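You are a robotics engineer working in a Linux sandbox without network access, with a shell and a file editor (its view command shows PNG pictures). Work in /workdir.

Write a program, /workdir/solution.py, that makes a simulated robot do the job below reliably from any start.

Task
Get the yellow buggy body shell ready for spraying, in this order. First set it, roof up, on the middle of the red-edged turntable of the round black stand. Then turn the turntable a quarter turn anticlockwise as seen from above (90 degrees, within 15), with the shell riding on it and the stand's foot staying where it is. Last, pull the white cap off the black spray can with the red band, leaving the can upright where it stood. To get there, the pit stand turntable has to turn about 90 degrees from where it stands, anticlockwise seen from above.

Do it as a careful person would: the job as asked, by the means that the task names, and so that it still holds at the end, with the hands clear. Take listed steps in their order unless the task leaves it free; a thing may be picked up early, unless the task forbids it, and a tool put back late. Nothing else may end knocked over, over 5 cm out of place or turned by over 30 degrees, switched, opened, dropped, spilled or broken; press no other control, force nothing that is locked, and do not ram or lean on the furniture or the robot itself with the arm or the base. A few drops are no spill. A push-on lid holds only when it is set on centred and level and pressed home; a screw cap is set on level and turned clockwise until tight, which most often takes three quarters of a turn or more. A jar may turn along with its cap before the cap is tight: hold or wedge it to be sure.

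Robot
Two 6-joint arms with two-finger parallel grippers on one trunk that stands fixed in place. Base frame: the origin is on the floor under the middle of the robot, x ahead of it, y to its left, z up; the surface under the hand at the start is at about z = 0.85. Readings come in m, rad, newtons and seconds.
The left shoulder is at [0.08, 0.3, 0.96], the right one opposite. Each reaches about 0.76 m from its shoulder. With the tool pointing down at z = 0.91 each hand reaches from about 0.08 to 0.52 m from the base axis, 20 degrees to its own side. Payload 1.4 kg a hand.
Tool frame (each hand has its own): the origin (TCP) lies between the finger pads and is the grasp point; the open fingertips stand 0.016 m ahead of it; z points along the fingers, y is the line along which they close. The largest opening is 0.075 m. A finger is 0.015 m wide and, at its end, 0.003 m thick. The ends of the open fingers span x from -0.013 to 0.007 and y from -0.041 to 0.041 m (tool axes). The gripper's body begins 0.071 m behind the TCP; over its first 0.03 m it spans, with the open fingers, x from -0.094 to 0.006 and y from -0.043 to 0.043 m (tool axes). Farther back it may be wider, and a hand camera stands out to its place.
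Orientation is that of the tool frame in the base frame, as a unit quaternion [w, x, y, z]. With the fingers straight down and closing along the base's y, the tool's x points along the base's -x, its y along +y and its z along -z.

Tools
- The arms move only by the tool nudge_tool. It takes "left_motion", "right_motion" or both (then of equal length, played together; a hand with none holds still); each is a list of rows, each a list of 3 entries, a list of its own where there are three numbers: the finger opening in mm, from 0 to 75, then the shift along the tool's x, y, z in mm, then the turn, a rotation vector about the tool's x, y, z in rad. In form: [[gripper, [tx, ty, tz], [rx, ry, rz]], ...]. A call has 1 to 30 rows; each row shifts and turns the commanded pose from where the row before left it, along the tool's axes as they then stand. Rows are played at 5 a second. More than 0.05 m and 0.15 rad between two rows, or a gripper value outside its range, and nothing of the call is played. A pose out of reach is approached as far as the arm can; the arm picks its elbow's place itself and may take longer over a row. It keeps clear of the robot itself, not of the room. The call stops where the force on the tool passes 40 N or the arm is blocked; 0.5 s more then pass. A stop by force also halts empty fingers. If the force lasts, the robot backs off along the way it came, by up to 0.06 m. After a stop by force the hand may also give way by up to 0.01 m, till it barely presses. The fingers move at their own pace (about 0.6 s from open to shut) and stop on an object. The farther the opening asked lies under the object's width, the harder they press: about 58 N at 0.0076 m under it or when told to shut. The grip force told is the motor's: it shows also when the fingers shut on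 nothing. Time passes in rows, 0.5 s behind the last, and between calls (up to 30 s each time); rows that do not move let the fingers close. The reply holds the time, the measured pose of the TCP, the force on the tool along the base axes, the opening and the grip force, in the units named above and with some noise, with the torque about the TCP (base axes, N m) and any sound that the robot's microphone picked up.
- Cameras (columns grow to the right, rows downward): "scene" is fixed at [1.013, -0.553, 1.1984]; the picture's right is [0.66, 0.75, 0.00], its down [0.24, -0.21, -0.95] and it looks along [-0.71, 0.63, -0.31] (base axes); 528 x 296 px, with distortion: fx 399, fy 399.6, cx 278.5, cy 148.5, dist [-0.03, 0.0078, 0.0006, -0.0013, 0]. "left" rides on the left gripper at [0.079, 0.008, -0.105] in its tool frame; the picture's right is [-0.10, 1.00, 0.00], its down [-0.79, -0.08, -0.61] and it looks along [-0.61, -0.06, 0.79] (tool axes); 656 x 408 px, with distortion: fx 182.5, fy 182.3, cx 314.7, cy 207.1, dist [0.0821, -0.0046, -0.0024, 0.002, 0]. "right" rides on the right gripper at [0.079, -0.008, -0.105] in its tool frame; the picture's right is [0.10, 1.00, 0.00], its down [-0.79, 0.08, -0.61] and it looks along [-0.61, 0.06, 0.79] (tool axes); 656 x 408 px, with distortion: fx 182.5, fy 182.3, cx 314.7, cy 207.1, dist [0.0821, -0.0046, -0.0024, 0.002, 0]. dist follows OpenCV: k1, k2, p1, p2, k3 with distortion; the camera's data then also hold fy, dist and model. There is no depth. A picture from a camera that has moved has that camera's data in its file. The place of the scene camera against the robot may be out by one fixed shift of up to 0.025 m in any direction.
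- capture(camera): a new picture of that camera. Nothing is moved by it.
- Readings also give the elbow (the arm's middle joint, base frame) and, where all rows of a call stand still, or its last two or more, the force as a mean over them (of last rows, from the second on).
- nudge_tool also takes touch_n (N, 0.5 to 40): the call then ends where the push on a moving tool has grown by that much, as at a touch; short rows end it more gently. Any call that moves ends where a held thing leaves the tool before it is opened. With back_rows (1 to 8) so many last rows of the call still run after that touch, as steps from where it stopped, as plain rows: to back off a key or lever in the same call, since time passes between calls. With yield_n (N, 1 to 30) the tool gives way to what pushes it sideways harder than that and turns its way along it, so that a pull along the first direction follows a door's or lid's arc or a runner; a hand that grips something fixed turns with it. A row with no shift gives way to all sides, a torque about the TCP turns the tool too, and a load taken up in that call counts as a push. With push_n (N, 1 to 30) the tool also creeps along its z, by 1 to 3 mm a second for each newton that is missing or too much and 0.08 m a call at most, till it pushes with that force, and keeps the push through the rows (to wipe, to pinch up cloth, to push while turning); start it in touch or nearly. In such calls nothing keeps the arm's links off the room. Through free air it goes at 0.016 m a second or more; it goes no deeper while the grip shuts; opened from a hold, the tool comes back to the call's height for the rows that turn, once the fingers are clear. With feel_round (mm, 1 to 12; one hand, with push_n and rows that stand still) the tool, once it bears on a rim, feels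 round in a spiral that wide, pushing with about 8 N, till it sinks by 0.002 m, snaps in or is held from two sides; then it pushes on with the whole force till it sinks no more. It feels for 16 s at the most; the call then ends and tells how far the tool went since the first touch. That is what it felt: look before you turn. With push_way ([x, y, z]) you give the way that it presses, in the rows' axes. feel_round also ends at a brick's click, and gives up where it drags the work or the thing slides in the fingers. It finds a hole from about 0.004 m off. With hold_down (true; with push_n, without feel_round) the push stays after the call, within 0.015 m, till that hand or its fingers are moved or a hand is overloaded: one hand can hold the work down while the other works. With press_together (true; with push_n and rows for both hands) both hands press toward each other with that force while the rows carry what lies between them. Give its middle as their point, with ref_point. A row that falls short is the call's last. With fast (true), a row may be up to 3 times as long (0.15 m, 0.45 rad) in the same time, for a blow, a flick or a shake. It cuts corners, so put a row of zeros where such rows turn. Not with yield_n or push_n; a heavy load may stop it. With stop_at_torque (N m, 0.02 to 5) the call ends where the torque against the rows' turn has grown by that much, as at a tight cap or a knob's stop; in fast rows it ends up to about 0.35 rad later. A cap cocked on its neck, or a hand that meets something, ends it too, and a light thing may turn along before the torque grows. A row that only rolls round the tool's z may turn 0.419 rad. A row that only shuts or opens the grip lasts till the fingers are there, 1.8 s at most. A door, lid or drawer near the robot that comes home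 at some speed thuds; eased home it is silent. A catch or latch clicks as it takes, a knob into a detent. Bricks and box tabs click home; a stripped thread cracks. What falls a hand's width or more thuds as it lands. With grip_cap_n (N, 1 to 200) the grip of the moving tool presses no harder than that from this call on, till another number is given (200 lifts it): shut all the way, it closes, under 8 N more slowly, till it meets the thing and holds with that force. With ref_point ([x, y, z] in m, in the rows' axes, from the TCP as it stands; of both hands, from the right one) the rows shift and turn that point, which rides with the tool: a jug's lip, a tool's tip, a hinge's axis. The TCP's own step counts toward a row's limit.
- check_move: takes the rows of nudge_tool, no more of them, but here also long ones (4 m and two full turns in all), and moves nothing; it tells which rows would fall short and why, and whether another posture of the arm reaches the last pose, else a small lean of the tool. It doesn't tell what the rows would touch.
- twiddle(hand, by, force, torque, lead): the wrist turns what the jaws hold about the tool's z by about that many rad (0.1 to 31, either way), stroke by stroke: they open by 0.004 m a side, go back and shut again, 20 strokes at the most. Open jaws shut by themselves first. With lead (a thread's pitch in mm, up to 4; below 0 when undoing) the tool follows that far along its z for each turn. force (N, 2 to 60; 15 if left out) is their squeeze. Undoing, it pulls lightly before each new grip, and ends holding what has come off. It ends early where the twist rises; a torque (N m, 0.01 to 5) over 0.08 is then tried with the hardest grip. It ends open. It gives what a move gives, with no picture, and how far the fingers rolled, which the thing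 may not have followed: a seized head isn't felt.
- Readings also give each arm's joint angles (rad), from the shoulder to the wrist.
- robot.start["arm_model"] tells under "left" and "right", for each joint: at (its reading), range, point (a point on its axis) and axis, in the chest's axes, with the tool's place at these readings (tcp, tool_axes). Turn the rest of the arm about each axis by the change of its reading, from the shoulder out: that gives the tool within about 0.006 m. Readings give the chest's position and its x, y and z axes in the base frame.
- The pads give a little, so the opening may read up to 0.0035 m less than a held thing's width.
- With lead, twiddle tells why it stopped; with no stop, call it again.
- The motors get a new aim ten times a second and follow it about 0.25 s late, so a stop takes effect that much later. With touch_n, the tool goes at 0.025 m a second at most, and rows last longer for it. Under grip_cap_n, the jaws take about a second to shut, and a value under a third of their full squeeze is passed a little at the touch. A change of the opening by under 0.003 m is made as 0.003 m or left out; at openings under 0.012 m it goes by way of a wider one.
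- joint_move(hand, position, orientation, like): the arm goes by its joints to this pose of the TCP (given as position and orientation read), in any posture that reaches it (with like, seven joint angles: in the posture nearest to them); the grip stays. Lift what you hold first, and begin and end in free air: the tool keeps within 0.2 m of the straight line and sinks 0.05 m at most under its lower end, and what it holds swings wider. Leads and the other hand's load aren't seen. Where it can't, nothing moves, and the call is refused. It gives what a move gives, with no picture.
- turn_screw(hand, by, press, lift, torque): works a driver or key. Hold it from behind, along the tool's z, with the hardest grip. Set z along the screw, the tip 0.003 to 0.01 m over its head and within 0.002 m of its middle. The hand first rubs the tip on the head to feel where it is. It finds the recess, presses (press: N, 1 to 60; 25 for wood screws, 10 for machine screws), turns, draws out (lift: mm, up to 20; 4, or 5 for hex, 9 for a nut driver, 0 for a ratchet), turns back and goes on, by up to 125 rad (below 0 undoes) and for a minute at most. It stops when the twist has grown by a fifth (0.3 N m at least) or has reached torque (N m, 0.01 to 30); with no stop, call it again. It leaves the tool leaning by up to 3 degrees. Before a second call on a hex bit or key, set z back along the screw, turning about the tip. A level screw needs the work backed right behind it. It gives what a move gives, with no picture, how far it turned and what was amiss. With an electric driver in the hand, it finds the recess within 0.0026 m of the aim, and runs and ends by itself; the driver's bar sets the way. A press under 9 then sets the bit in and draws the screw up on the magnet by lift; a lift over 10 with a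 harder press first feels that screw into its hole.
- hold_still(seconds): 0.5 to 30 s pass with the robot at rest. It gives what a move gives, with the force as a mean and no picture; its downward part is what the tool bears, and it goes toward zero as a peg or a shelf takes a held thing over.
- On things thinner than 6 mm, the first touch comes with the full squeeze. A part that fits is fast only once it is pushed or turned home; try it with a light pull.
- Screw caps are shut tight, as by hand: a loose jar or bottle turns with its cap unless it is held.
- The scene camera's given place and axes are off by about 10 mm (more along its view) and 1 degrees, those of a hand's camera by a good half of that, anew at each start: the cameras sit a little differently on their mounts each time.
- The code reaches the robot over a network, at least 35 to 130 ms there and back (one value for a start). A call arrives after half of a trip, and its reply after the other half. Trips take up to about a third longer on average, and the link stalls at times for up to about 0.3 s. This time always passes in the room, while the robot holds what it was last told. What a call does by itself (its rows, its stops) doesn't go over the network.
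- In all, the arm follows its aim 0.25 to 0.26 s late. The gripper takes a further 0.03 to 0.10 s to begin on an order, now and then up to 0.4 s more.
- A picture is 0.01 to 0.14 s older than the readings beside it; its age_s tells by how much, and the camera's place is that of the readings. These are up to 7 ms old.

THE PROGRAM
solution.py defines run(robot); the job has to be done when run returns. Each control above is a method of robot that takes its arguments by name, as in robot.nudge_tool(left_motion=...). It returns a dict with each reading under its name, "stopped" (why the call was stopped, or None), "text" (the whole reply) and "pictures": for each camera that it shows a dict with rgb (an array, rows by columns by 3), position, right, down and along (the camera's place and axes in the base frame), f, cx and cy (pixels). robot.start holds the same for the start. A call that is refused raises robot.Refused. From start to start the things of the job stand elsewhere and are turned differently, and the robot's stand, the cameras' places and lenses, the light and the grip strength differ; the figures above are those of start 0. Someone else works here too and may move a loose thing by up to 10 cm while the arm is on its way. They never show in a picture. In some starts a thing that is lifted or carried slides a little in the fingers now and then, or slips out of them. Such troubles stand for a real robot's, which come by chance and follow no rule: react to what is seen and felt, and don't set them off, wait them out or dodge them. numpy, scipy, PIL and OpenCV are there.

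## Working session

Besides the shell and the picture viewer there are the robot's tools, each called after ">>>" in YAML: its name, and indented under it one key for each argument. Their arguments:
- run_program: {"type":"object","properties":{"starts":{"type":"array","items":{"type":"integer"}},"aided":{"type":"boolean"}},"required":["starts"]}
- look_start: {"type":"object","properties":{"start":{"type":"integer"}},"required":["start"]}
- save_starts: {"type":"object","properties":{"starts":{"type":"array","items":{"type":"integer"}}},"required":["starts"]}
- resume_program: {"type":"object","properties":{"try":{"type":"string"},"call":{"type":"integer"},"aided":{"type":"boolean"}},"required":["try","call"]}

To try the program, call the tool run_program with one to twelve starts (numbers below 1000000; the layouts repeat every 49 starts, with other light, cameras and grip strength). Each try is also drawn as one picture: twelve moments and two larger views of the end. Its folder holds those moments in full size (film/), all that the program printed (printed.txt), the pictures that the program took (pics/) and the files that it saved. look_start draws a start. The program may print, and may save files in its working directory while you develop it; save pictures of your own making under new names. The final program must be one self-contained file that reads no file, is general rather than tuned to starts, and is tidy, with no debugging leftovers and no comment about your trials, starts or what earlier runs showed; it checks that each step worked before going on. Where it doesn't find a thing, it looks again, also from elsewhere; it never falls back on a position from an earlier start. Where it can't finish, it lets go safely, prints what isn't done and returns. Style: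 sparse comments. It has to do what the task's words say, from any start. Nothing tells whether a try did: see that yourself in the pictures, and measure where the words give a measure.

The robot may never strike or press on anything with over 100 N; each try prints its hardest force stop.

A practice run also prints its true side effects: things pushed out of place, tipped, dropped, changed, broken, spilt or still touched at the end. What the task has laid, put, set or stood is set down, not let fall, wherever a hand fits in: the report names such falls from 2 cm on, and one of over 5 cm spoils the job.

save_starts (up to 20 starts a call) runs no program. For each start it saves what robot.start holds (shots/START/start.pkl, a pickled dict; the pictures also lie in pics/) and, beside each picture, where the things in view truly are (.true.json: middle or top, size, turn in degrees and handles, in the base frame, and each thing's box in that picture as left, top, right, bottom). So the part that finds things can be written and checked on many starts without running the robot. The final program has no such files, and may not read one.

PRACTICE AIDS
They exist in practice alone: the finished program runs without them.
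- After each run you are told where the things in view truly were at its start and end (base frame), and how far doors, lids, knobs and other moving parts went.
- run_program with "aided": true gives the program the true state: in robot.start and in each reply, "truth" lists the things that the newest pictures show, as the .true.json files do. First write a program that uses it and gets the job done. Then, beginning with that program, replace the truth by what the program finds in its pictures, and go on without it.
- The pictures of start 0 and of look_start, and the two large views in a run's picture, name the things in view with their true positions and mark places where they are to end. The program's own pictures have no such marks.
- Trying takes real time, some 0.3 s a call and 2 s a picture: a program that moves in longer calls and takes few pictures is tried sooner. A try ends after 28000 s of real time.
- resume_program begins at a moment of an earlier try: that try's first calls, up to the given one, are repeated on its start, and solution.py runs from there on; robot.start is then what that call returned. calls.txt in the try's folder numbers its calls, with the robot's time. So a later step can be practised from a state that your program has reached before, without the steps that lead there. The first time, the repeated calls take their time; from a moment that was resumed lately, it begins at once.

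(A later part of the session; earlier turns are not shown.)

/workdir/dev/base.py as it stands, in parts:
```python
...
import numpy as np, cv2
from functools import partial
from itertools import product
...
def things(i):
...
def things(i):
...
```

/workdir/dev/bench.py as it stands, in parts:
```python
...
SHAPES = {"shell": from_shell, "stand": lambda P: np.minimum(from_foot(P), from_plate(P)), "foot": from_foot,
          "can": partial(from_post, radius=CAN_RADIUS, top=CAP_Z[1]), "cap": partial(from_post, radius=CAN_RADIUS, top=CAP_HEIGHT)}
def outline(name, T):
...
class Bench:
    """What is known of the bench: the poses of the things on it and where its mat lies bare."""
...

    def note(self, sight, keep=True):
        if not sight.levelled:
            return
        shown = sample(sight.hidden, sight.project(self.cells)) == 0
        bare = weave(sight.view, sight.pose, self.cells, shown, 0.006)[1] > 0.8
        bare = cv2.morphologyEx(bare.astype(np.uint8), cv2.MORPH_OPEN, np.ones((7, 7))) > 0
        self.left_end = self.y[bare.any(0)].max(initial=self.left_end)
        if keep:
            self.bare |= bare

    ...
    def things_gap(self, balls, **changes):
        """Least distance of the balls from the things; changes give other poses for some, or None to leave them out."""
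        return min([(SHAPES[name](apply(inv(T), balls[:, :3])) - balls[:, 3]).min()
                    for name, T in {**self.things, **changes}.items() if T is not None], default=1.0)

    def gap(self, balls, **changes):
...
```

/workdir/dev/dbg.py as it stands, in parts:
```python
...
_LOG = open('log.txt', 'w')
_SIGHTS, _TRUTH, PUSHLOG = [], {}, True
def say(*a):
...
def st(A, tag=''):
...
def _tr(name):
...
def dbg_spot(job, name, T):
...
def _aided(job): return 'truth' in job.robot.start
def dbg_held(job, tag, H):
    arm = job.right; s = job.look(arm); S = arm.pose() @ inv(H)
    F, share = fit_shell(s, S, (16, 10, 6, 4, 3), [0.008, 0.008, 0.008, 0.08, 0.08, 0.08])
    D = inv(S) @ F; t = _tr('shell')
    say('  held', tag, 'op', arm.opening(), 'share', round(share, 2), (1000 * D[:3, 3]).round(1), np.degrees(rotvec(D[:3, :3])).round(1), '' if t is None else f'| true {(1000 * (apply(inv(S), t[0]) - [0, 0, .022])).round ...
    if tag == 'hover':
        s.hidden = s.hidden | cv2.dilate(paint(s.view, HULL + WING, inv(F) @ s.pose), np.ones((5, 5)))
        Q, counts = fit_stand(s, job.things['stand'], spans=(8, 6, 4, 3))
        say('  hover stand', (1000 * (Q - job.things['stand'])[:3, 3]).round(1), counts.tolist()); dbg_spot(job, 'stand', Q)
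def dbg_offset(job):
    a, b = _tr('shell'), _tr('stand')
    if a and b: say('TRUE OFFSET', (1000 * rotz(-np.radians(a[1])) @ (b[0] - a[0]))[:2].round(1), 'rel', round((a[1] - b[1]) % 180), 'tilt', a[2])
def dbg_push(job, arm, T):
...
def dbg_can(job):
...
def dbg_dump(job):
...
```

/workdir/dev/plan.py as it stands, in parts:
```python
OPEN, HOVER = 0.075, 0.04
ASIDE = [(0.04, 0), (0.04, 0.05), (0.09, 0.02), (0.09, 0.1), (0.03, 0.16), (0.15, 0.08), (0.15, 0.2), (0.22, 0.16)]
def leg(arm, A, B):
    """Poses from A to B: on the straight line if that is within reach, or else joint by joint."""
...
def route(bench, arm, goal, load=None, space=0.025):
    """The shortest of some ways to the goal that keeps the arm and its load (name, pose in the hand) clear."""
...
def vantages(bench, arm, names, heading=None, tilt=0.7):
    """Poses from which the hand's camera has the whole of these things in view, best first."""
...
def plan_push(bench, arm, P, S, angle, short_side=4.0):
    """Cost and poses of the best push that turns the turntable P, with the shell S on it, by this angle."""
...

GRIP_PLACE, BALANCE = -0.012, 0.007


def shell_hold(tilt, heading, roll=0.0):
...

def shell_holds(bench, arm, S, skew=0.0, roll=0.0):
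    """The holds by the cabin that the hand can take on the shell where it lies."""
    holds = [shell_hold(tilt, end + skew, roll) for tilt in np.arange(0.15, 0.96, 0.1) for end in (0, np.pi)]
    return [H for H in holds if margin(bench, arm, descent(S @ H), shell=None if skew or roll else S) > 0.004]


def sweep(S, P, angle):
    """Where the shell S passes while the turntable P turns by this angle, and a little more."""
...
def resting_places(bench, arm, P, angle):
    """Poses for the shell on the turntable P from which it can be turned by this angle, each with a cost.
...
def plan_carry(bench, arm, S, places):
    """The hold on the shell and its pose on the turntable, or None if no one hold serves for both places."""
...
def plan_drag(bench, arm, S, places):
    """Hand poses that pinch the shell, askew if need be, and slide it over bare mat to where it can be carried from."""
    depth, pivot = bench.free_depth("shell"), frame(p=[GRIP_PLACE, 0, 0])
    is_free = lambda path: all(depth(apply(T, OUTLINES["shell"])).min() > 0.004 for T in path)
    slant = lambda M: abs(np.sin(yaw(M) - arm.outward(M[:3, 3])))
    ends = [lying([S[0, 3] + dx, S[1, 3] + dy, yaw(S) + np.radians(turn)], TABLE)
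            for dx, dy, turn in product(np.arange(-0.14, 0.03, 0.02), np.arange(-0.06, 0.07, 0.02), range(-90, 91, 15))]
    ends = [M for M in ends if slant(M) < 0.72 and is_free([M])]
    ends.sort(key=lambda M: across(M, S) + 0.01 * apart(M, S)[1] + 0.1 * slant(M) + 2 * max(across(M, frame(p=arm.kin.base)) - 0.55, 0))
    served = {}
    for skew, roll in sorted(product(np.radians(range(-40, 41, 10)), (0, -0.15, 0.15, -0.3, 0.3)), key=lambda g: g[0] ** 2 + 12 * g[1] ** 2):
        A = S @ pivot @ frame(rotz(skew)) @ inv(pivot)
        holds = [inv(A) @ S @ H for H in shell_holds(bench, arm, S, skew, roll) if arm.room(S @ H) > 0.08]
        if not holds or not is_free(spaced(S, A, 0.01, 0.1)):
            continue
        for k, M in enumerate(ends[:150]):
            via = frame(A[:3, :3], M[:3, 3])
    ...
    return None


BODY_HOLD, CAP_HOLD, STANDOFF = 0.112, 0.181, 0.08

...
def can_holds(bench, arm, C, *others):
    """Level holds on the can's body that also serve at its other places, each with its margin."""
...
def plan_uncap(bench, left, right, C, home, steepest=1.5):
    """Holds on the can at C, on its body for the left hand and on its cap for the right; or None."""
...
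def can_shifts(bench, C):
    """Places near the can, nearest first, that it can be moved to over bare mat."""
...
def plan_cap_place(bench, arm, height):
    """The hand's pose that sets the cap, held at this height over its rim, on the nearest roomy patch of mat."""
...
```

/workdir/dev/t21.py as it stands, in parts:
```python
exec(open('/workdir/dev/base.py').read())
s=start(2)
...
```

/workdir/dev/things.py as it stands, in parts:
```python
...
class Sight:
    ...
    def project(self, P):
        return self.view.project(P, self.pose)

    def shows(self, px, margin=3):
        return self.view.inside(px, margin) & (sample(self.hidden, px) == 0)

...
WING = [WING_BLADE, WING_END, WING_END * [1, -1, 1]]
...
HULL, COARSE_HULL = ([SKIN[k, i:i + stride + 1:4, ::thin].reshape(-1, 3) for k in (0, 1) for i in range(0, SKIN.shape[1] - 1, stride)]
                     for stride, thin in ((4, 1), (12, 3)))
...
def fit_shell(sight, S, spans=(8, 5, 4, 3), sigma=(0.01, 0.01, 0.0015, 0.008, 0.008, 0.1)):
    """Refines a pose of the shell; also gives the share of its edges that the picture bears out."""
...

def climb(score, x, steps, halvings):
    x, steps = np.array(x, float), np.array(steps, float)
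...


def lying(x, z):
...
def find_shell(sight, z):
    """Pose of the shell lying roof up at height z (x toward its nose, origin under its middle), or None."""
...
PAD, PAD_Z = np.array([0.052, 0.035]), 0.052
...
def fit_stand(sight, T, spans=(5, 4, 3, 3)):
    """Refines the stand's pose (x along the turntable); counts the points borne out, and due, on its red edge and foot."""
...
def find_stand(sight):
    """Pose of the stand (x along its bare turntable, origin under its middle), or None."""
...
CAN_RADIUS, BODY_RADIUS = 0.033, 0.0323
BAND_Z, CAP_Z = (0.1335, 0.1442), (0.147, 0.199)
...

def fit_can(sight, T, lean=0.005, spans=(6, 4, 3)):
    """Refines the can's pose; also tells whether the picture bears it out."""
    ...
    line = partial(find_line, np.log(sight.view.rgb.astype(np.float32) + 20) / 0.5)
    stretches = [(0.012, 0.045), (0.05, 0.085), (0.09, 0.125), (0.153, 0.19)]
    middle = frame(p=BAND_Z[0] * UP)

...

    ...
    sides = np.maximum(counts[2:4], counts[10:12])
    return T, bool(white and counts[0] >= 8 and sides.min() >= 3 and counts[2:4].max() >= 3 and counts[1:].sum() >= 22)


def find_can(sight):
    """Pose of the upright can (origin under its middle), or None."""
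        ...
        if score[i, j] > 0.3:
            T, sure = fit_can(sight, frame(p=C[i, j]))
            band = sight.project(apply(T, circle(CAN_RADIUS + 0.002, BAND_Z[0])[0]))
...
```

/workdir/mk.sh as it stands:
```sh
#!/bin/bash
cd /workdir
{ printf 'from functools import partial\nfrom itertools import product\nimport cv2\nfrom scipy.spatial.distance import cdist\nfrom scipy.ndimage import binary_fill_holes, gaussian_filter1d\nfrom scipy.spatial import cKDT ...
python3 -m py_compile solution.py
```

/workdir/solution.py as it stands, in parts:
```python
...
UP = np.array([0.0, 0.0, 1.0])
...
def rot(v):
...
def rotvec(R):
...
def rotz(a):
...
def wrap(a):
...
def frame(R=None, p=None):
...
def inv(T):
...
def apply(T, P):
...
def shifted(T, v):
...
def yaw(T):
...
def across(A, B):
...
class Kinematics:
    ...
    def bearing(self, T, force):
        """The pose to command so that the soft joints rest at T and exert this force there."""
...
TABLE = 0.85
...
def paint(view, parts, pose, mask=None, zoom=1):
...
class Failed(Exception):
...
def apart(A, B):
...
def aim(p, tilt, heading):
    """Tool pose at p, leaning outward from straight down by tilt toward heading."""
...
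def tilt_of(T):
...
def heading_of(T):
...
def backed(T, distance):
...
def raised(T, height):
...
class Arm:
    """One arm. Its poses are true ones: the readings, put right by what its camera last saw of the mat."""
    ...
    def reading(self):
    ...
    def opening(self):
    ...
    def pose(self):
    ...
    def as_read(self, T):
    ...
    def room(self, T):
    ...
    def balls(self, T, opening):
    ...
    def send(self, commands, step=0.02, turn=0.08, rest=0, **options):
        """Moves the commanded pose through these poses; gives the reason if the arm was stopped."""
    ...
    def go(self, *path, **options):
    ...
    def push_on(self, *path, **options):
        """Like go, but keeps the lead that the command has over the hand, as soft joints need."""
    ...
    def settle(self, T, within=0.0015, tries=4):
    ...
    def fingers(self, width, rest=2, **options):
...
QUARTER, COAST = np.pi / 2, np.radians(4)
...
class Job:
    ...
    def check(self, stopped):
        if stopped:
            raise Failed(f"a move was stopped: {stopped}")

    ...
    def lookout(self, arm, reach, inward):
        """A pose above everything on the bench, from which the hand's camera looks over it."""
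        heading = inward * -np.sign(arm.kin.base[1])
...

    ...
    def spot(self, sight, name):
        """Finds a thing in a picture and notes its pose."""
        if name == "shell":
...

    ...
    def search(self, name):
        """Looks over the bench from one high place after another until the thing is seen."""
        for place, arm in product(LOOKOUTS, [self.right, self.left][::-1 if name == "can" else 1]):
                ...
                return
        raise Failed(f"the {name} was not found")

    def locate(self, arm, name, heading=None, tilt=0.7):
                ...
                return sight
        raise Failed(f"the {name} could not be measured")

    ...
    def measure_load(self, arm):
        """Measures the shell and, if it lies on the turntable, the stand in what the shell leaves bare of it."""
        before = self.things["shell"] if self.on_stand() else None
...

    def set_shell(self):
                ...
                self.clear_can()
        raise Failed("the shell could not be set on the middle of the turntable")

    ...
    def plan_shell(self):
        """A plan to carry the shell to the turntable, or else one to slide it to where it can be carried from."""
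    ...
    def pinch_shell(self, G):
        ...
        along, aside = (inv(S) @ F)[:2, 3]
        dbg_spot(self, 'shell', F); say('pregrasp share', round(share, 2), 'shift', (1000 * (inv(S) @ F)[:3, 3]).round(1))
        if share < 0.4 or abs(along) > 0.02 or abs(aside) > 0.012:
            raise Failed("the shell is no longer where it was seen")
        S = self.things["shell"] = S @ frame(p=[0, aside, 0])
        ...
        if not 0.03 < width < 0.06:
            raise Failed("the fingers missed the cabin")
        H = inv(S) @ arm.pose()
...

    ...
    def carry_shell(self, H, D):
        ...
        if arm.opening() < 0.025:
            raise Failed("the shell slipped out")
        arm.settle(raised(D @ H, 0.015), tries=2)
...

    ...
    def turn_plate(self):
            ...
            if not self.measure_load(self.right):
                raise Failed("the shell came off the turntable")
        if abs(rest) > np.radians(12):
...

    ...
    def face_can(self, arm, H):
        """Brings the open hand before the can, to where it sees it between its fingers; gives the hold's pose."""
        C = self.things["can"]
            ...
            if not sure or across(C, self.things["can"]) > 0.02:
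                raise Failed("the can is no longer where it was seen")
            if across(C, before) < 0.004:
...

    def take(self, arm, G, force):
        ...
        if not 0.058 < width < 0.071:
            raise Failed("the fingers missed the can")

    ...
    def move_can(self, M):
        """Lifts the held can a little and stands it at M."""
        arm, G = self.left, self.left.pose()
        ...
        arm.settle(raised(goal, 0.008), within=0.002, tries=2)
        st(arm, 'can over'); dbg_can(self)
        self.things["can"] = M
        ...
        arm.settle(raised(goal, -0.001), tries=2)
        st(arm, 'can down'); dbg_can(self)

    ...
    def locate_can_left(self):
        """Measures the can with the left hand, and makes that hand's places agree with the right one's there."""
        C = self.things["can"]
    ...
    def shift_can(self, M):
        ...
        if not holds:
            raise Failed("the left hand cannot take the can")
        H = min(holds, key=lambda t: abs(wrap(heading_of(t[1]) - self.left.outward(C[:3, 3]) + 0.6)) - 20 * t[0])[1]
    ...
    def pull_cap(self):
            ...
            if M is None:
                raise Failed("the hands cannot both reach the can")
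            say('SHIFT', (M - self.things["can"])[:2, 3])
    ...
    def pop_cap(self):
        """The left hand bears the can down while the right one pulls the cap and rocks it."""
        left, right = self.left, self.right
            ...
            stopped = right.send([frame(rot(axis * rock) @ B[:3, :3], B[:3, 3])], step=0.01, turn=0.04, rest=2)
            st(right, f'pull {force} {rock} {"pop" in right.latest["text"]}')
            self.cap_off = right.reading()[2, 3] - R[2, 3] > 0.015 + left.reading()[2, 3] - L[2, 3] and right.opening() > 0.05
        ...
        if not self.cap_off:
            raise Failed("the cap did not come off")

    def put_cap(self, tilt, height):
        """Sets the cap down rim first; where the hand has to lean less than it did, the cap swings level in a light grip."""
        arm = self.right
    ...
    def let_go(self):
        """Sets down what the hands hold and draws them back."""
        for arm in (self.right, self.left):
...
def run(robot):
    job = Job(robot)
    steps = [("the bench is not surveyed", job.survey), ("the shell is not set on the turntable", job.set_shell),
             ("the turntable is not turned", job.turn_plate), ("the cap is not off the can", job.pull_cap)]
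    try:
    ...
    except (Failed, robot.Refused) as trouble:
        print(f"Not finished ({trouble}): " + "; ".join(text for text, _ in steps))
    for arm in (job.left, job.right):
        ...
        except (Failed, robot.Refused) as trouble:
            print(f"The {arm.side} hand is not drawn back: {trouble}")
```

View /workdir/v/a.png

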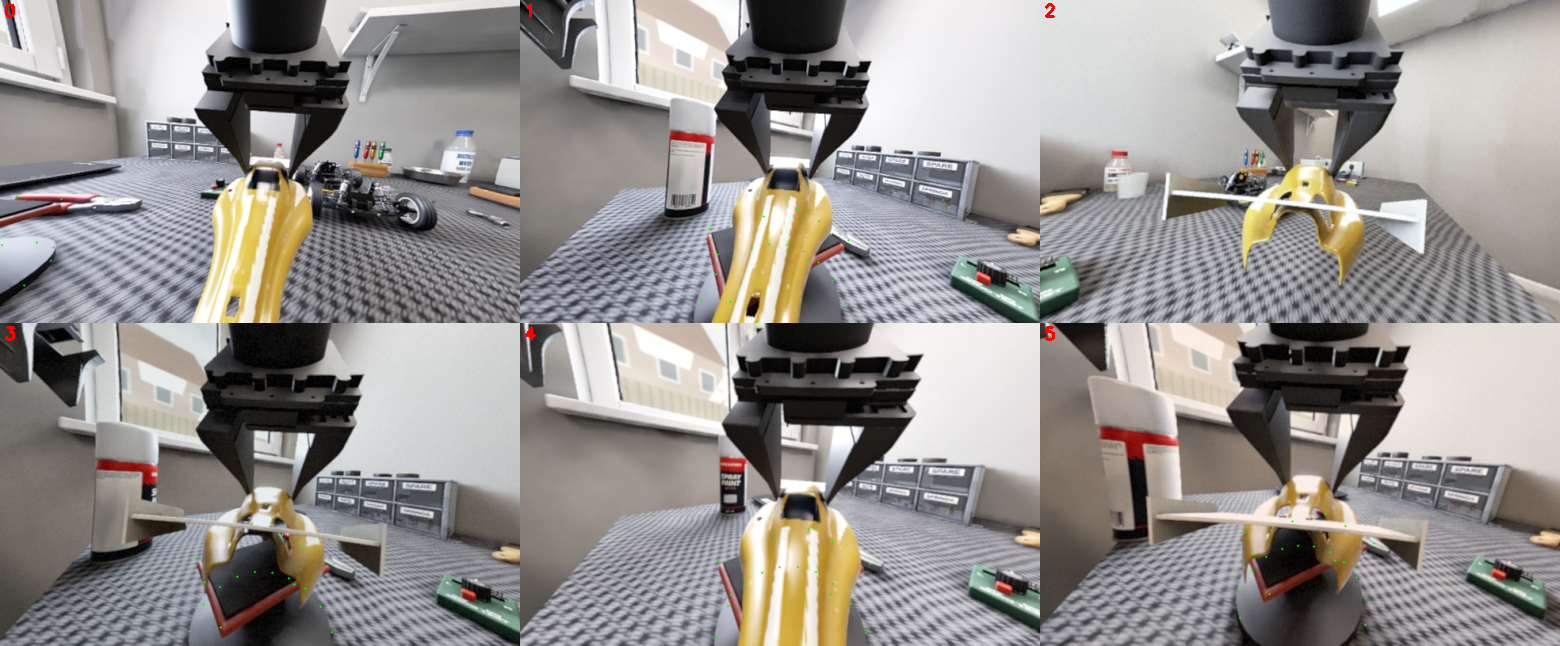

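```bash
cd /workdir; cp dev/job.py dev/job1.py; cp dev/plan.py dev/plan1.py; python3 - <<'E'
s=open('/workdir/dev/plan.py').read()
s=s.replace('''def shell_holds(bench, arm, S, skew=0.0, roll=0.0):
    """The holds by the cabin that the hand can take on the shell where it lies."""
    holds = [shell_hold(tilt, end + skew, roll) for tilt in np.arange(0.15, 0.96, 0.1) for end in (0, np.pi)]
''','''def shell_holds(bench, arm, S, skew=0.0, roll=0.0, steepest=1.1):
    """The holds by the cabin that the hand can take on the shell where it lies."""
    holds = [shell_hold(tilt, end + skew, roll) for tilt in HOLD_TILTS if tilt <= steepest for end in (0, np.pi)]
''').replace("GRIP_PLACE, BALANCE = -0.012, 0.007\n","GRIP_PLACE, BALANCE = -0.012, 0.007\nHOLD_TILTS = (0.15, 0.25, 0.35, 0.45, 0.55, 0.65, 0.75, 0.85, 0.92, 0.98, 1.04, 1.09)\n")
s=s.replace("shell_holds(bench, arm, S, skew, roll) if","shell_holds(bench, arm, S, skew, roll, 0.92) if")
s=s.replace('''BODY_HOLD, CAP_HOLD''','''def plan_shell(bench, right, left):
    """A plan to carry the shell to the turntable and None, or None and one to slide it first; None if there is neither."""
    S, P = bench.things["shell"], bench.things["stand"]
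    for pusher in (right, left):
        places = resting_places(bench, pusher, P, QUARTER)
        carry = plan_carry(bench, right, S, places)
        drag = plan_drag(bench, right, S, places) if places and not carry and S[2, 3] == TABLE else None
        if carry or drag:
            return carry, drag
    return None


def turning_room(bench, right, left, D, angle):
    """Balls that fill the room needed to turn the turntable, with the shell at D, by this angle."""
    P = bench.things["stand"]
    for arm in (right, left):
        path = plan_push(bench, arm, P, D, angle)[1]
        if path:
            return np.vstack([sweep(D, P, angle)] + [arm.balls(T, 0) for T in path])
    return None


BODY_HOLD, CAP_HOLD''',1)
s=s.replace("OPEN, HOVER = 0.075, 0.04","OPEN, HOVER, QUARTER = 0.075, 0.04, np.pi / 2")
open('/workdir/dev/plan.py','w').write(s)

s=open('/workdir/dev/bench.py').read()
s=s.replace('''    def note(self, sight, keep=True):''','''    def changed(self, **changes):
        """A bench like this one, with other poses for some things, or None to leave them out."""
        other = copy(self)
        other.things = {name: T for name, T in {**self.things, **changes}.items() if T is not None}
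        return other

    def note(self, sight, keep=True):''')
s=s.replace('''        """Least distance of the balls from the things; changes give other poses for some, or None to leave them out."""
        return min([(SHAPES[name](apply(inv(T), balls[:, :3])) - balls[:, 3]).min()
                    for name, T in {**self.things, **changes}.items() if T is not None], default=1.0)
''','''        """Least distance of the balls from the things."""
        return min([(SHAPES[name](apply(inv(T), balls[:, :3])) - balls[:, 3]).min()
                    for name, T in self.changed(**changes).things.items()], default=1.0)
''')
open('/workdir/dev/bench.py','w').write(s)

s=open('/workdir/dev/things.py').read()
s=s.replace("def fit_can(sight, T, lean=0.005, spans=(6, 4, 3)):","def fit_can(sight, T, lean=0.005, spans=(6, 4, 3), capped=True):")
s=s.replace("stretches = [(0.012, 0.045), (0.05, 0.085), (0.09, 0.125), (0.153, 0.19)]","stretches = [(0.012, 0.045), (0.05, 0.085), (0.09, 0.125), (0.153, 0.19)][:3 + capped]")
s=s.replace("return T, bool(white and counts[0]","return T, bool((white or not capped) and counts[0]")
s=s.replace("def find_can(sight):","def find_can(sight, capped=True):").replace("T, sure = fit_can(sight, frame(p=C[i, j]))","T, sure = fit_can(sight, frame(p=C[i, j]), capped=capped)")
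s=s.replace('''def climb(''','''def track_shell(sight, S):
    """The same from close by, where the pose at hand may be many pixels out."""
    return max((fit_shell(sight, S @ frame(p=[d, 0, 0]), (14, 9, 6, 4, 3)) for d in (-0.006, 0, 0.006)), key=lambda t: t[1])


def climb(''',1)
s=s.replace('''    def shows(self, px, margin=3):''','''    def cover(self, parts, T):
        self.hidden = self.hidden | cv2.dilate(paint(self.view, parts, inv(T) @ self.pose), np.ones((5, 5)))

    def shows(self, px, margin=3):''')
open('/workdir/dev/things.py','w').write(s)
s=open('/workdir/mk.sh').read().replace("from functools import partial","from copy import copy\\nfrom functools import partial"); open('/workdir/mk.sh','w').write(s)
s=open('/workdir/dev/base.py').read().replace("from functools import partial","from copy import copy\nfrom functools import partial"); open('/workdir/dev/base.py','w').write(s)
E
cat > dev/job.py <<'E'
COAST = np.radians(4)
SHELL_GRIP, DRAG_GRIP, CAN_GRIP, CAP_GRIP, CAN_WEIGHT = 14, 9, 40, 25, 3.0
LOOKOUTS = [(0.3, 0.25), (0.42, 0.0), (0.42, 0.55), (0.3, -0.3), (0.47, 0.85)]


class Job:
    def __init__(self, robot):
        latest = dict(robot.start)
        self.robot, self.bench = robot, Bench()
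        self.left, self.right = Arm(robot, "left", latest), Arm(robot, "right", latest)
        self.left.other, self.right.other = self.right, self.left
        self.things = self.bench.things
        self.agreeing = [self.right]
        self.loads = {}
        self.start_yaw = self.can_home = None
        self.cap_off = False

    # Moving and looking

    def check(self, stopped):
        if stopped:
            raise Failed(f"a move was stopped: {stopped}")

    def travel(self, arm, goal):
        load = self.loads.get(arm.side)
        path = route(self.bench, arm, goal, load and load[:2])
        self.check(arm.go(*path, step=0.03, turn=0.12))

    def lookout(self, arm, reach, inward):
        """A pose above everything on the bench, from which the hand's camera looks over it."""
        heading = inward * -np.sign(arm.kin.base[1])
        return aim(arm.kin.base * [1, 1, 0] + reach * rotz(heading)[:, 0] + UP * (TABLE + 0.26), 0.65, heading)

    def park(self, arm):
        self.travel(arm, self.lookout(arm, 0.27, -0.2))

    def look(self, arm, calibrate=False):
        sight = arm.look(calibrate)
        self.bench.note(sight, keep=arm in self.agreeing)
        say('look', arm.side, 'lev', sight.levelled, 'err', np.degrees(rotvec(arm.turn_error)).round(1), (arm.shift_error * 1000).round(1))
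        return sight

    def on_stand(self):
        return "shell" in self.things and self.things["shell"][2, 3] > TABLE + PAD_Z / 2

    def spot(self, sight, name):
        """Finds a thing in a picture and notes its pose."""
        if name == "shell":
            T = self.spot_shell(sight)
        else:
            T = find_can(sight, not self.cap_off) if name == "can" else find_stand(sight)
        dbg_spot(self, name, T)
        if T is not None:
            self.things[name] = lying([*T[:2, 3], yaw(T)], T[2, 3] if name == "shell" else TABLE)
            self.bench.eyes[name] = sight.pose[:3, 3]
        return T is not None

    def spot_shell(self, sight):
        levels = [TABLE + PAD_Z, TABLE][::1 if self.on_stand() else -1]
        for z in levels:
            S = find_shell(sight, z)
            if S is not None and (z == TABLE or "stand" in self.things and across(S, self.things["stand"]) < 0.07):
                return lying([*S[:2, 3], yaw(S)], z)
        return None

    def search(self, name):
        """Looks over the bench from one high place after another until the thing is seen."""
        for place, arm in product(LOOKOUTS, [self.right, self.left][::-1 if name == "can" else 1]):
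            self.travel(arm, self.lookout(arm, *place))
            found = self.spot(self.look(arm, calibrate=True), name)
            if place != LOOKOUTS[0]:
                self.park(arm)
            if found:
                return
        raise Failed(f"the {name} was not found")

    def locate(self, arm, name, heading=None, tilt=0.7, beside=()):
        """Measures a thing from near by, with those beside it in view; gives the picture that did it."""
        tried = []
        for _ in range(8):
            if name not in self.things or len(tried) == 3:
                self.search(name)
                tried = []
            before = self.things[name]
            views = vantages(self.bench, arm, (name, *beside), heading, tilt) or vantages(self.bench, arm, [name], heading, tilt)
            views = [V for V in views if all(apart(V, U)[0] > 0.07 for U in tried)]
            if not views:
                break
            self.travel(arm, views[0])
            sight = self.look(arm, calibrate=True)
            if not self.spot(sight, name) or not sight.levelled:
                tried.append(views[0])
            elif across(before, self.things[name]) < 0.04 and sight.shows(sight.project(outline(name, self.things[name])[:, :3])).mean() > 0.9:
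                return sight
        raise Failed(f"the {name} could not be measured")

    def look_round(self, arm, name, plan):
        """Gives the first plan that comes up while the hand looks at the mat round a thing from one side after another."""
        found, outward = plan(), arm.outward(self.things[name][:3, 3])
        for side in (0, -0.7, 0.7):
            if found is None:
                for V in vantages(self.bench, arm, [name], outward + side, 0.3)[:1]:
                    self.travel(arm, raised(V, 0.04) if arm.room(raised(V, 0.04)) > 0.05 else V)
                    self.look(arm)
                    found = plan()
        return found

    def survey(self):
        for arm in (self.left, self.right):
            T = arm.pose()
            high = self.lookout(arm, 0.25, arm.outward(T[:3, 3]) * -np.sign(arm.kin.base[1]))
            self.check(arm.go(raised(T, 0.03), *leg(arm, raised(T, 0.03), high), step=0.03, turn=0.12))
        for arm, names in ((self.left, ["can"]), (self.right, ["can", "stand", "shell"])):
            self.travel(arm, self.lookout(arm, *LOOKOUTS[0]))
            sight = self.look(arm, calibrate=True)
            for name in names:
                self.spot(sight, name)
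        self.park(self.left)
        for name in names:
            if name not in self.things:
                self.search(name)

    # The shell

    def can_is_near(self):
        return across(self.things["can"], self.things["stand"]) < 0.21

    def measure_stand(self):
        near = self.can_is_near()
        sight = self.locate(self.right, "stand", beside=["can"] * int(near))
        if not self.spot(sight, "can") and near:
            self.locate(self.right, "can", tilt=0.9)
        self.start_yaw = yaw(self.things["stand"])

    def measure_load(self, arm):
        """Measures the shell and, if it lies on the turntable, the stand in what the shell leaves bare of it."""
        before = self.things["shell"] if self.on_stand() else None
        sight = self.locate(arm, "shell", beside=["stand"] * int(self.on_stand()))
        if not self.on_stand():
            return False
        S, P = self.things["shell"], self.things["stand"]
        if before is not None:
            P = P @ frame(rotz(yaw(S) - yaw(before)))
        sight.cover(HULL + WING, S)
        F, counts = fit_stand(sight, P, spans=(8, 6, 4, 3))
        dbg_spot(self, 'stand', F)
        say('counts', counts.tolist(), 'dyaw', np.degrees(wrap(yaw(F) - yaw(P))).round(1))
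        if counts[1, 0] >= 6:
            turned = counts[0, 0] >= 6 and abs(wrap(yaw(F) - yaw(P))) > 0.08
            P = lying([*F[:2, 3], yaw(F if turned else P)], TABLE)
        self.things["stand"] = P
        self.spot(sight, "can")
        say('OFFSET', (1000 * (inv(self.things["shell"]) @ self.things["stand"])[:2, 3]).round(1))
        dbg_offset(self)
        return True

    def off_middle(self):
        return across(self.things["shell"] @ frame(p=[-0.004, 0, 0]), self.things["stand"])

    def set_shell(self):
        bench, right, left = self.bench, self.right, self.left
        for _ in range(7):
            if not self.on_stand():
                self.measure_stand()
            if self.measure_load(right) and self.off_middle() < 0.009:
                return
            plan = plan_shell(bench, right, left)
            if plan is None:
                dbg_dump(self)
                plan = self.look_round(right, "shell", lambda: plan_shell(bench.changed(can=None), right, left))
                if plan is None:
                    break
                if plan[0]:
                    self.clear_can(plan[0][1], QUARTER, right.balls(plan[0][1] @ plan[0][0], OPEN))
                    continue
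            carry, drag = plan
            say('plan', carry and (np.degrees([tilt_of(carry[0]), yaw(carry[1])]).round()), drag and 'drag')
            if carry:
                self.carry_shell(*carry)
            else:
                self.drag_shell(drag)
        raise Failed("the shell could not be set on the middle of the turntable")

    def pinch_shell(self, G, force):
        """Comes down on the cabin and shuts the hand; gives how far the shell lay from where it was thought to be."""
        arm, S = self.right, self.things["shell"]
        self.travel(arm, raised(G, HOVER))
        F, share = track_shell(self.look(arm), S)
        dbg_spot(self, 'shell', F)
        say('pregrasp share', round(share, 2), 'shift', (1000 * (inv(S) @ F)[:3, 3]).round(1), np.degrees(yaw(inv(S) @ F)).round(1))
        if share < 0.4 or across(F, S) > 0.015 or abs(yaw(inv(S) @ F)) > 0.15:
            raise Failed("the shell is no longer where it was seen")
        self.things["shell"] = lying([*F[:2, 3], yaw(F)], S[2, 3])
        G = self.things["shell"] @ inv(S) @ G
        arm.settle(raised(G, HOVER * 0.8), within=0.002, tries=2)
        self.check(arm.push_on(raised(G, 0.006), step=0.008))
        arm.settle(G)
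        width = arm.fingers(0, rest=6, grip_cap_n=force)
        st(arm, 'pinched')
        if not 0.03 < width < 0.06:
            raise Failed("the fingers missed the cabin")

        # The fingers bring the cabin into line with them.
        H = inv(self.things["shell"]) @ arm.pose()
        askew = heading_of(H) - np.pi * round(heading_of(H) / np.pi)
        self.things["shell"] = self.things["shell"] @ lying([*H[:2, 3], askew], 0) @ frame(p=[-H[0, 3], 0, 0])
        self.loads["right"] = ("shell", inv(arm.pose()) @ self.things["shell"], None)

    def release_shell(self):
        arm = self.right
        S = arm.pose() @ self.loads.pop("right")[1]
        self.things["shell"] = lying([*S[:2, 3], yaw(S)], TABLE + PAD_Z * (S[2, 3] > TABLE + PAD_Z / 2))
        arm.fingers(75)
        self.check(arm.push_on(raised(arm.pose(), HOVER), step=0.01))

    def drag_shell(self, path):
        arm = self.right
        self.pinch_shell(path[0], DRAG_GRIP)
        rise = arm.pose()[2, 3] - path[0][2, 3]
        self.check(arm.push_on(*(raised(T, rise + 0.002) for T in path[1:]), step=0.008, turn=0.05))
        arm.settle(raised(path[-1], rise), within=0.003, tries=2)
        st(arm, 'dragged')
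        self.release_shell()

    def carry_shell(self, H, D):
        arm, from_mat = self.right, not self.on_stand()
        self.pinch_shell(self.things["shell"] @ H, SHELL_GRIP)
        G, held = arm.pose(), self.loads["right"][1]
        self.loads["right"] = ("shell", held, G)
        dbg_held(self, 'pinched', inv(held))
        top = raised(G, TABLE + PAD_Z + 0.025 - self.things["shell"][2, 3])
        inward = -rotz(arm.outward(G[:3, 3]))[:, 0]
        top = next((T for T in (shifted(top, d * inward) for d in (0, 0.015, 0.03, 0.05)) if arm.room(T) > 0.02), top)
        self.check(arm.push_on(raised(G, 0.02), top, step=0.012))
        if from_mat:
            D = self.sight_stand(D @ inv(held)) @ D
        G = D @ inv(held)
        self.travel(arm, raised(G, 0.025))
        self.look(arm)
        dbg_held(self, 'hover', inv(held))
        if arm.opening() < 0.025:
            raise Failed("the shell slipped out")
        arm.settle(raised(G, 0.015), tries=2)
        arm.settle(raised(G, 0.007), within=0.001)
        say('above', (1000 * (arm.pose() - G)[:3, 3]).round(1))
        self.check(arm.push_on(raised(G, -0.002), step=0.003))
        say('down1', (1000 * (arm.pose() - G)[:3, 3]).round(1))
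        arm.settle(raised(G, -0.002), within=0.002, tries=1)
        say('down2', (1000 * (arm.pose() - G)[:3, 3]).round(1))
        self.release_shell()

    def sight_stand(self, G):
        """Halts beside the pose G over the stand to see the stand past the shell; gives the shift from where it was thought to be."""
        arm, P, held = self.right, self.things["stand"], self.loads["right"][1]
        ahead = rotz(heading_of(G))[:, 0]
        halts = [shifted(G, UP * 0.025 - back * ahead + 0.115 * np.cross(ahead, UP)) for back in (0.02, 0.04, 0.06, 0.08)]
        self.travel(arm, next((T for T in halts if arm.room(T) > 0.05), halts[-1]))
        sight = self.look(arm)
        dbg_held(self, 'beside', inv(held))
        sight.cover(HULL + WING, arm.pose() @ held)
        F, counts = fit_stand(sight, P, spans=(12, 8, 6, 4, 3))
        dbg_spot(self, 'stand', F)
        say('beside', counts.tolist(), (1000 * (F - P)[:2, 3]).round(1))
        if counts[:, 0].sum() < max(12, 0.45 * counts[:, 1].sum()) or across(F, P) > 0.015:
            raise Failed("the stand is no longer where it was seen")
        shift = frame(p=(F - P)[:3, 3] * [1, 1, 0])
        self.things["stand"] = shift @ P
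        return shift

    # The turntable

    def turn_left(self):
        return QUARTER - wrap(yaw(self.things["stand"]) - self.start_yaw)

    def turn_plate(self):
        bench, right, left = self.bench, self.right, self.left
        for _ in range(6):
            rest = self.turn_left()
            say('REST', np.degrees(rest).round(1))
            if np.radians(-11) < rest < np.radians(8):
                return
            angle = rest - np.sign(rest) * COAST
            plan = lambda arm: plan_push(bench, arm, self.things["stand"], self.things["shell"], angle)[1]
            free = bench.things_gap(sweep(self.things["shell"], self.things["stand"], angle), shell=None, stand=None) > 0.001
            if free and plan(right):
                self.push_plate(right, plan(right))
            elif free and plan(left):
                self.park(right)
                self.measure_with_left()
                self.push_plate(left, plan(left))
                self.park(left)
            else:
                dbg_dump(self)
                self.clear_can(self.things["shell"], angle)
            if not self.measure_load(right):
                raise Failed("the shell came off the turntable")
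        if abs(self.turn_left()) > np.radians(12):
            raise Failed(f"the turntable is {np.degrees(self.turn_left()):.0f} degrees short of its quarter turn")

    def measure_with_left(self):
        """Makes the left hand's places agree with the right one's at the shell."""
        S = self.things["shell"]
        self.locate(self.left, "shell", beside=["stand"])
        if across(S, self.things["shell"]) > 0.04:
            raise Failed("the shell is no longer where it was seen")
        self.left.shift_error[:2] += (S - self.things["shell"])[:2, 3]
        self.things["shell"] = S

    def push_plate(self, arm, path):
        say('push', arm.side, np.degrees([tilt_of(path[0])] + [heading_of(T) for T in path]).round())
        self.travel(arm, raised(path[0], HOVER + 0.01) if arm.room(raised(path[0], HOVER + 0.01)) > 0 else raised(path[0], HOVER))
        self.look(arm)
        arm.fingers(0, grip_cap_n=200)
        arm.settle(raised(path[0], 0.03), within=0.002, tries=2)
        self.check(arm.push_on(raised(path[0], 0.004), step=0.008))
        arm.settle(path[0], tries=2)
        for T in path[1:-1]:
            self.check(arm.push_on(T, step=0.004, turn=0.06))
            arm.settle(T, tries=1)
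            dbg_push(self, arm, T)
        S, P = self.things["shell"], self.things["stand"]
        turn = frame(rotz(wrap(np.arctan2(*(path[-2] - P)[1::-1, 3]) - np.arctan2(*(path[1] - P)[1::-1, 3]))))
        self.things["shell"], self.things["stand"] = P @ turn @ inv(P) @ S, P @ turn
        self.check(arm.push_on(path[-1], step=0.005))
        arm.settle(path[-1], within=0.003, tries=1)
        self.check(arm.push_on(raised(path[-1], HOVER), step=0.01))
        self.travel(arm, raised(backed(path[-1], 0.07), 0.05))
        arm.fingers(75)

    # The can

    def face_can(self, arm, H):
        """Brings the open hand before the can, to where it sees it between its fingers; gives the hold's pose."""
        C = self.things["can"]
        self.travel(arm, backed(C @ H, STANDOFF))
        for _ in range(3):
            arm.settle(backed(C @ H, STANDOFF), within=0.002, tries=2)
            F, sure = fit_can(self.look(arm), C, 0.02, (14, 9, 6, 4, 3), not self.cap_off)
            before, C = C, frame(p=apply(F, UP * H[2, 3]) * [1, 1, 0] + UP * TABLE)
            dbg_spot(self, 'can', C)
            say('track', sure, (1000 * (C - before)[:2, 3]).round(1), 'lean', np.degrees(F[:2, 2]).round(1))
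            if not sure or across(C, self.things["can"]) > 0.02:
                raise Failed("the can is no longer where it was seen")
            if across(C, before) < 0.004:
                break
        return C @ H

    def take(self, arm, G, force):
        arm.settle(backed(G, 0.05), within=0.002, tries=2)
        for distance in (0.03, 0.012, 0):
            self.check(arm.push_on(backed(G, distance), step=0.006))
        arm.settle(G, tries=2)
        width = arm.fingers(0, rest=4, grip_cap_n=force)
        st(arm, 'took')
        if not 0.058 < width < 0.071:
            raise Failed("the fingers missed the can")

    def take_can(self, H):
        arm = self.left
        G = self.face_can(arm, H)
        self.take(arm, G, CAN_GRIP)
        arm.shift_error[:2] += (self.things["can"] @ H - G)[:2, 3]
        self.loads["left"] = ("can", inv(arm.pose()) @ self.things["can"], None)

    def move_can(self, M):
        """Lifts the held can a little and stands it at M."""
        arm, G = self.left, self.left.pose()
        goal = shifted(G, (M - self.things["can"])[:3, 3])
        self.check(arm.send([arm.kin.bearing(arm.as_read(raised(G, 0.012)), UP * CAN_WEIGHT)], step=0.006))
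        arm.settle(raised(G, 0.012), within=0.003, tries=3)
        st(arm, 'can up')
        dbg_can(self)
        self.check(arm.push_on(raised(goal, 0.012), step=0.006))
        arm.settle(raised(goal, 0.008), within=0.002, tries=2)
        st(arm, 'can over')
        dbg_can(self)
        self.things["can"] = M
        self.check(arm.go(goal, step=0.004))
        arm.settle(raised(goal, -0.001), tries=2)
        st(arm, 'can down')
        dbg_can(self)

    def withdraw(self, arm):
        """Opens the hand and draws it straight back from the can."""
        self.loads.pop(arm.side, None)
        arm.fingers(75)
        G = arm.pose()
        for distance in (0.02, 0.045, STANDOFF):
            self.check(arm.push_on(backed(G, distance), step=0.008))
        dbg_can(self)

    def locate_can_left(self):
        """Measures the can with the left hand, and makes that hand's places agree with the right one's there."""
        arm, C = self.left, self.things["can"]
        sight = self.locate(arm, "can", arm.outward(C[:3, 3]) - 0.9, 0.9)
        if across(C, self.things["can"]) > 0.04:
            raise Failed("the can is no longer where it was seen")
        shift = (C - self.things["can"])[:3, 3]
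        arm.shift_error += shift
        sight.pose, self.things["can"], self.agreeing = shifted(sight.pose, shift), C, [self.right, arm]
        self.bench.note(sight)

    def shift_can(self, serves):
        """Stands the can at the nearest free place that serves."""
        bench, arm, C = self.bench, self.left, self.things["can"]
        self.park(self.right)
        self.locate_can_left()
        M = self.look_round(arm, "can", lambda: next((M for M in can_shifts(bench, C) if serves(M) and can_holds(bench, arm, C, M)), None))
        if M is None:
            dbg_dump(self)
            raise Failed("the can is in the way or out of reach, and there is no other place for it")
        say('SHIFT', (M - C)[:2, 3])
        self.carry_can(M)
        self.park(arm)
        self.locate(self.right, "can", tilt=0.9)

    def carry_can(self, M):
        arm, C = self.left, self.things["can"]
        holds = can_holds(self.bench, arm, C, M)
        if not holds:
            raise Failed("the left hand cannot take the can")
        self.take_can(min(holds, key=lambda t: abs(wrap(heading_of(t[1]) - arm.outward(C[:3, 3]) + 0.6)) - 20 * t[0])[1])
        if self.can_home is None:
            self.can_home = C
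        self.move_can(M)
        self.withdraw(arm)

    def clear_can(self, D, angle, *more):
        """Stands the can out of the way of the shell at D, as it turns by this angle, and of the hand that turns it."""
        bench = self.bench
        needed = turning_room(bench.changed(can=None), self.right, self.left, D, angle)
        if needed is None:
            raise Failed("the hands find no way to turn the turntable")
        self.locate(self.right, "can", tilt=0.9)
        self.shift_can(lambda M: bench.things_gap(np.vstack([needed, *more]), can=M, shell=None, stand=None) > 0.025)

    def pull_cap(self):
        bench, left, right = self.bench, self.left, self.right
        if self.cap_off:
            return
        self.locate(right, "can", right.outward(self.things["can"][:3, 3]) + 0.3, 0.9)
        plan = lambda C, *steepest: plan_uncap(bench, left, right, C, self.things["can"] if self.can_home is None else self.can_home, *steepest)
        if plan(self.things["can"]) is None:
            self.shift_can(lambda M: plan(M, 1.3))
        holds = plan(self.things["can"])
        if holds is None:
            dbg_dump(self)
            raise Failed("the hands cannot both reach the can")
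        self.locate_can_left()
        say('holds', np.degrees([heading_of(holds[0]), heading_of(holds[1]), tilt_of(holds[1])]).round())
        H = self.face_can(right, holds[1])
        self.take_can(holds[0])
        self.take(right, H, CAP_GRIP)
        H = right.pose()
        self.pop_cap()
        self.loads["right"] = ("cap", inv(H) @ frame(p=[*H[:2, 3], TABLE + CAP_Z[0]]), None)
        self.check(right.go(raised(H, 0.05), backed(raised(H, 0.05), STANDOFF), step=0.012))
        st(right, 'cap up')
        self.put_cap()
        if self.can_home is not None:
            self.move_can(self.can_home)
        self.withdraw(left)

    def pop_cap(self):
        """The left hand bears the can down while the right one pulls the cap and rocks it."""
        left, right = self.left, self.right
        L, R, rest = left.reading(), right.reading(), left.command
        axis = rotz(heading_of(R))[:, 0]
        for force in (5, 10, 13):
            self.check(left.send([left.kin.bearing(L, -UP * force)], step=0.01, rest=2))
        st(left, 'press')
        for force, rock in ((5, 0), (5, 0.08), (5, -0.08), (7, 0.14), (7, -0.14), (9, 0.2), (9, -0.2)):
            B = right.kin.bearing(R, UP * force)
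            stopped = right.send([frame(rot(axis * rock) @ B[:3, :3], B[:3, 3])], step=0.01, turn=0.04, rest=2)
            st(right, f'pull {force} {rock} {"pop" in right.latest["text"]}')
            self.cap_off = bool(right.reading()[2, 3] - R[2, 3] > 0.015 + left.reading()[2, 3] - L[2, 3] and right.opening() > 0.05)
            if stopped or self.cap_off:
                break
        if not self.cap_off:
            right.send([R], step=0.01)
        left.send([rest], step=0.01)
        dbg_can(self)
        if not self.cap_off:
            raise Failed("the cap did not come off")

    def put_cap(self):
        """Sets the cap down rim first; where the hand has to lean less than it did, the cap swings level in a light grip."""
        arm = self.right
        H = inv(self.loads["right"][1])
        T = plan_cap_place(self.bench, arm, H[2, 3])
        ahead = rotz(heading_of(T))[:, 0]
        rim = T[:3, 3] + CAN_RADIUS * ahead - UP * H[2, 3]
        arc = [frame(T[:3, :3], rim + rot(a * np.cross(UP, ahead)) @ (T[:3, 3] - rim)) for a in np.linspace(tilt_of(H) - tilt_of(T), 0, 4)]
        self.travel(arm, raised(arc[0], 0.035))
        self.look(arm)
        dbg_can(self)
        arm.settle(raised(arc[0], 0.015), within=0.003, tries=2)
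        self.check(arm.push_on(raised(arc[0], 0.002), step=0.005))
        arm.fingers(0, grip_cap_n=4)
        arm.push_on(*arc[1:], step=0.003)
        arm.settle(raised(T, -0.002), tries=2)
        st(arm, 'cap down')
        dbg_can(self)
        self.loads.pop("right")
        self.things["cap"] = raised(frame(p=T[:3, 3]), -H[2, 3])
        arm.fingers(75)
        self.check(arm.push_on(raised(arm.pose(), 0.06), step=0.01))
        dbg_can(self)

    def restore_can(self):
        """Sees that the can stands upright where it stood, and stands it there if it does not."""
        for _ in range(3):
            self.locate(self.left, "can", self.left.outward(self.things["can"][:3, 3]) - 0.9, 0.9)
            if self.can_home is None or across(self.things["can"], self.can_home) < 0.015:
                return self.park(self.left)
            self.park(self.right)
            self.carry_can(self.can_home)
        raise Failed("the can is not back at its place")

    # The whole

    def review(self):
        if not self.measure_load(self.right) or self.off_middle() > 0.02 or abs(self.turn_left()) > np.radians(14):
            self.set_shell()
            self.turn_plate()

    def let_go(self):
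        """Sets down what the hands hold and draws them back."""
        for arm in (self.right, self.left):
            name, held, home = self.loads.get(arm.side, (None,) * 3)
            holding = arm.opening() > 0.025
            if name == "cap" and holding:
                self.put_cap()
            elif name == "shell" and holding:
                if home is not None:
                    self.travel(arm, raised(home, 0.025))
                    arm.settle(raised(home, 0.007), tries=3)
                    arm.settle(home, tries=2)
                self.release_shell()
            elif name == "can":
                C = arm.pose() @ held
                self.things["can"] = frame(p=[*C[:2, 3], TABLE])
                if holding:
                    arm.go(raised(arm.pose(), TABLE - C[2, 3]), step=0.004)
                self.withdraw(arm)
            elif "can" in self.things and across(arm.pose(), self.things["can"]) < 0.05:
                self.withdraw(arm)
            else:
                self.loads.pop(arm.side, None)
                arm.fingers(75)

    def attempt(self, step, tries=4):
        for left in reversed(range(tries)):
            try:
                return step()
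            except Failed as trouble:
                say('TROUBLE', trouble)
                print('TROUBLE', trouble)
                dbg_dump(self)
                self.let_go()
                if not left:
                    raise


def run(robot):
    job = Job(robot)
    steps = [("the bench is not surveyed", job.survey), ("the shell is not set on the turntable", job.set_shell),
             ("the turntable is not turned", job.turn_plate), ("the cap is not off the can", job.pull_cap),
             ("the can is not seen upright at its place", job.restore_can), ("the shell is not seen in place at the end", job.review)]
    try:
        while steps:
            say('=====', steps[0][0], job.right.latest['time_s'])
            job.attempt(steps[0][1])
            steps.pop(0)
    except (Failed, robot.Refused) as trouble:
        print(f"Not finished ({trouble}): " + "; ".join(text for text, _ in steps))
    for arm in (job.left, job.right):
        try:
            job.park(arm)
        except (Failed, robot.Refused) as trouble:
            print(f"The {arm.side} hand is not drawn back: {trouble}")
E
python3 - <<'E'
s=open('/workdir/dev/dbg.py').read()
a=s.index('def dbg_held'); b=s.index('def dbg_offset')
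s=s[:a]+'''_HELD = {}
def dbg_held(job, tag, H):
    arm = job.right; s = job.look(arm) if tag == 'pinched' else _LAST[0]; S = arm.pose() @ inv(H)
    if tag == 'pinched': F, share = fit_shell(s, S, (12, 8, 6, 4, 3), [0.003, 0.003, 0.001, 0.02, 0.02, 0.02]); _HELD[0] = inv(S) @ F
    else: F, share = fit_shell(s, S @ _HELD[0], (16, 10, 6, 4, 3), [0.004, 0.004, 0.004, 0.08, 0.08, 0.08])
    D = inv(S) @ F; t = _tr('shell')
    say('  held', tag, 'op', arm.opening(), 'share', round(share, 2), (1000 * D[:3, 3]).round(1), np.degrees(rotvec(D[:3, :3])).round(1), '' if t is None else f'| true {(1000 * (apply(inv(S), t[0]) - [0, 0, .022])).round(1)} tilt {t[2]} yaw {np.degrees(wrap(np.radians(t[1]) - yaw(S))):.1f}')
'''+s[b:]
s=s.replace("_SIGHTS, _TRUTH, PUSHLOG = [], {}, True","_SIGHTS, _TRUTH, PUSHLOG, _LAST = [], {}, False, [None]").replace("    return s\nArm.look","    _LAST[0] = s\n    return s\nArm.look")
open('/workdir/dev/dbg.py','w').write(s)
E
./mk.sh job; python3 -c "
import ast,builtins
src=open('/workdir/solution.py').read()
try:
    import pyflakes; print('pyflakes')
except Exception as e: print(e)"
```

```text
No module named 'pyflakes'
```

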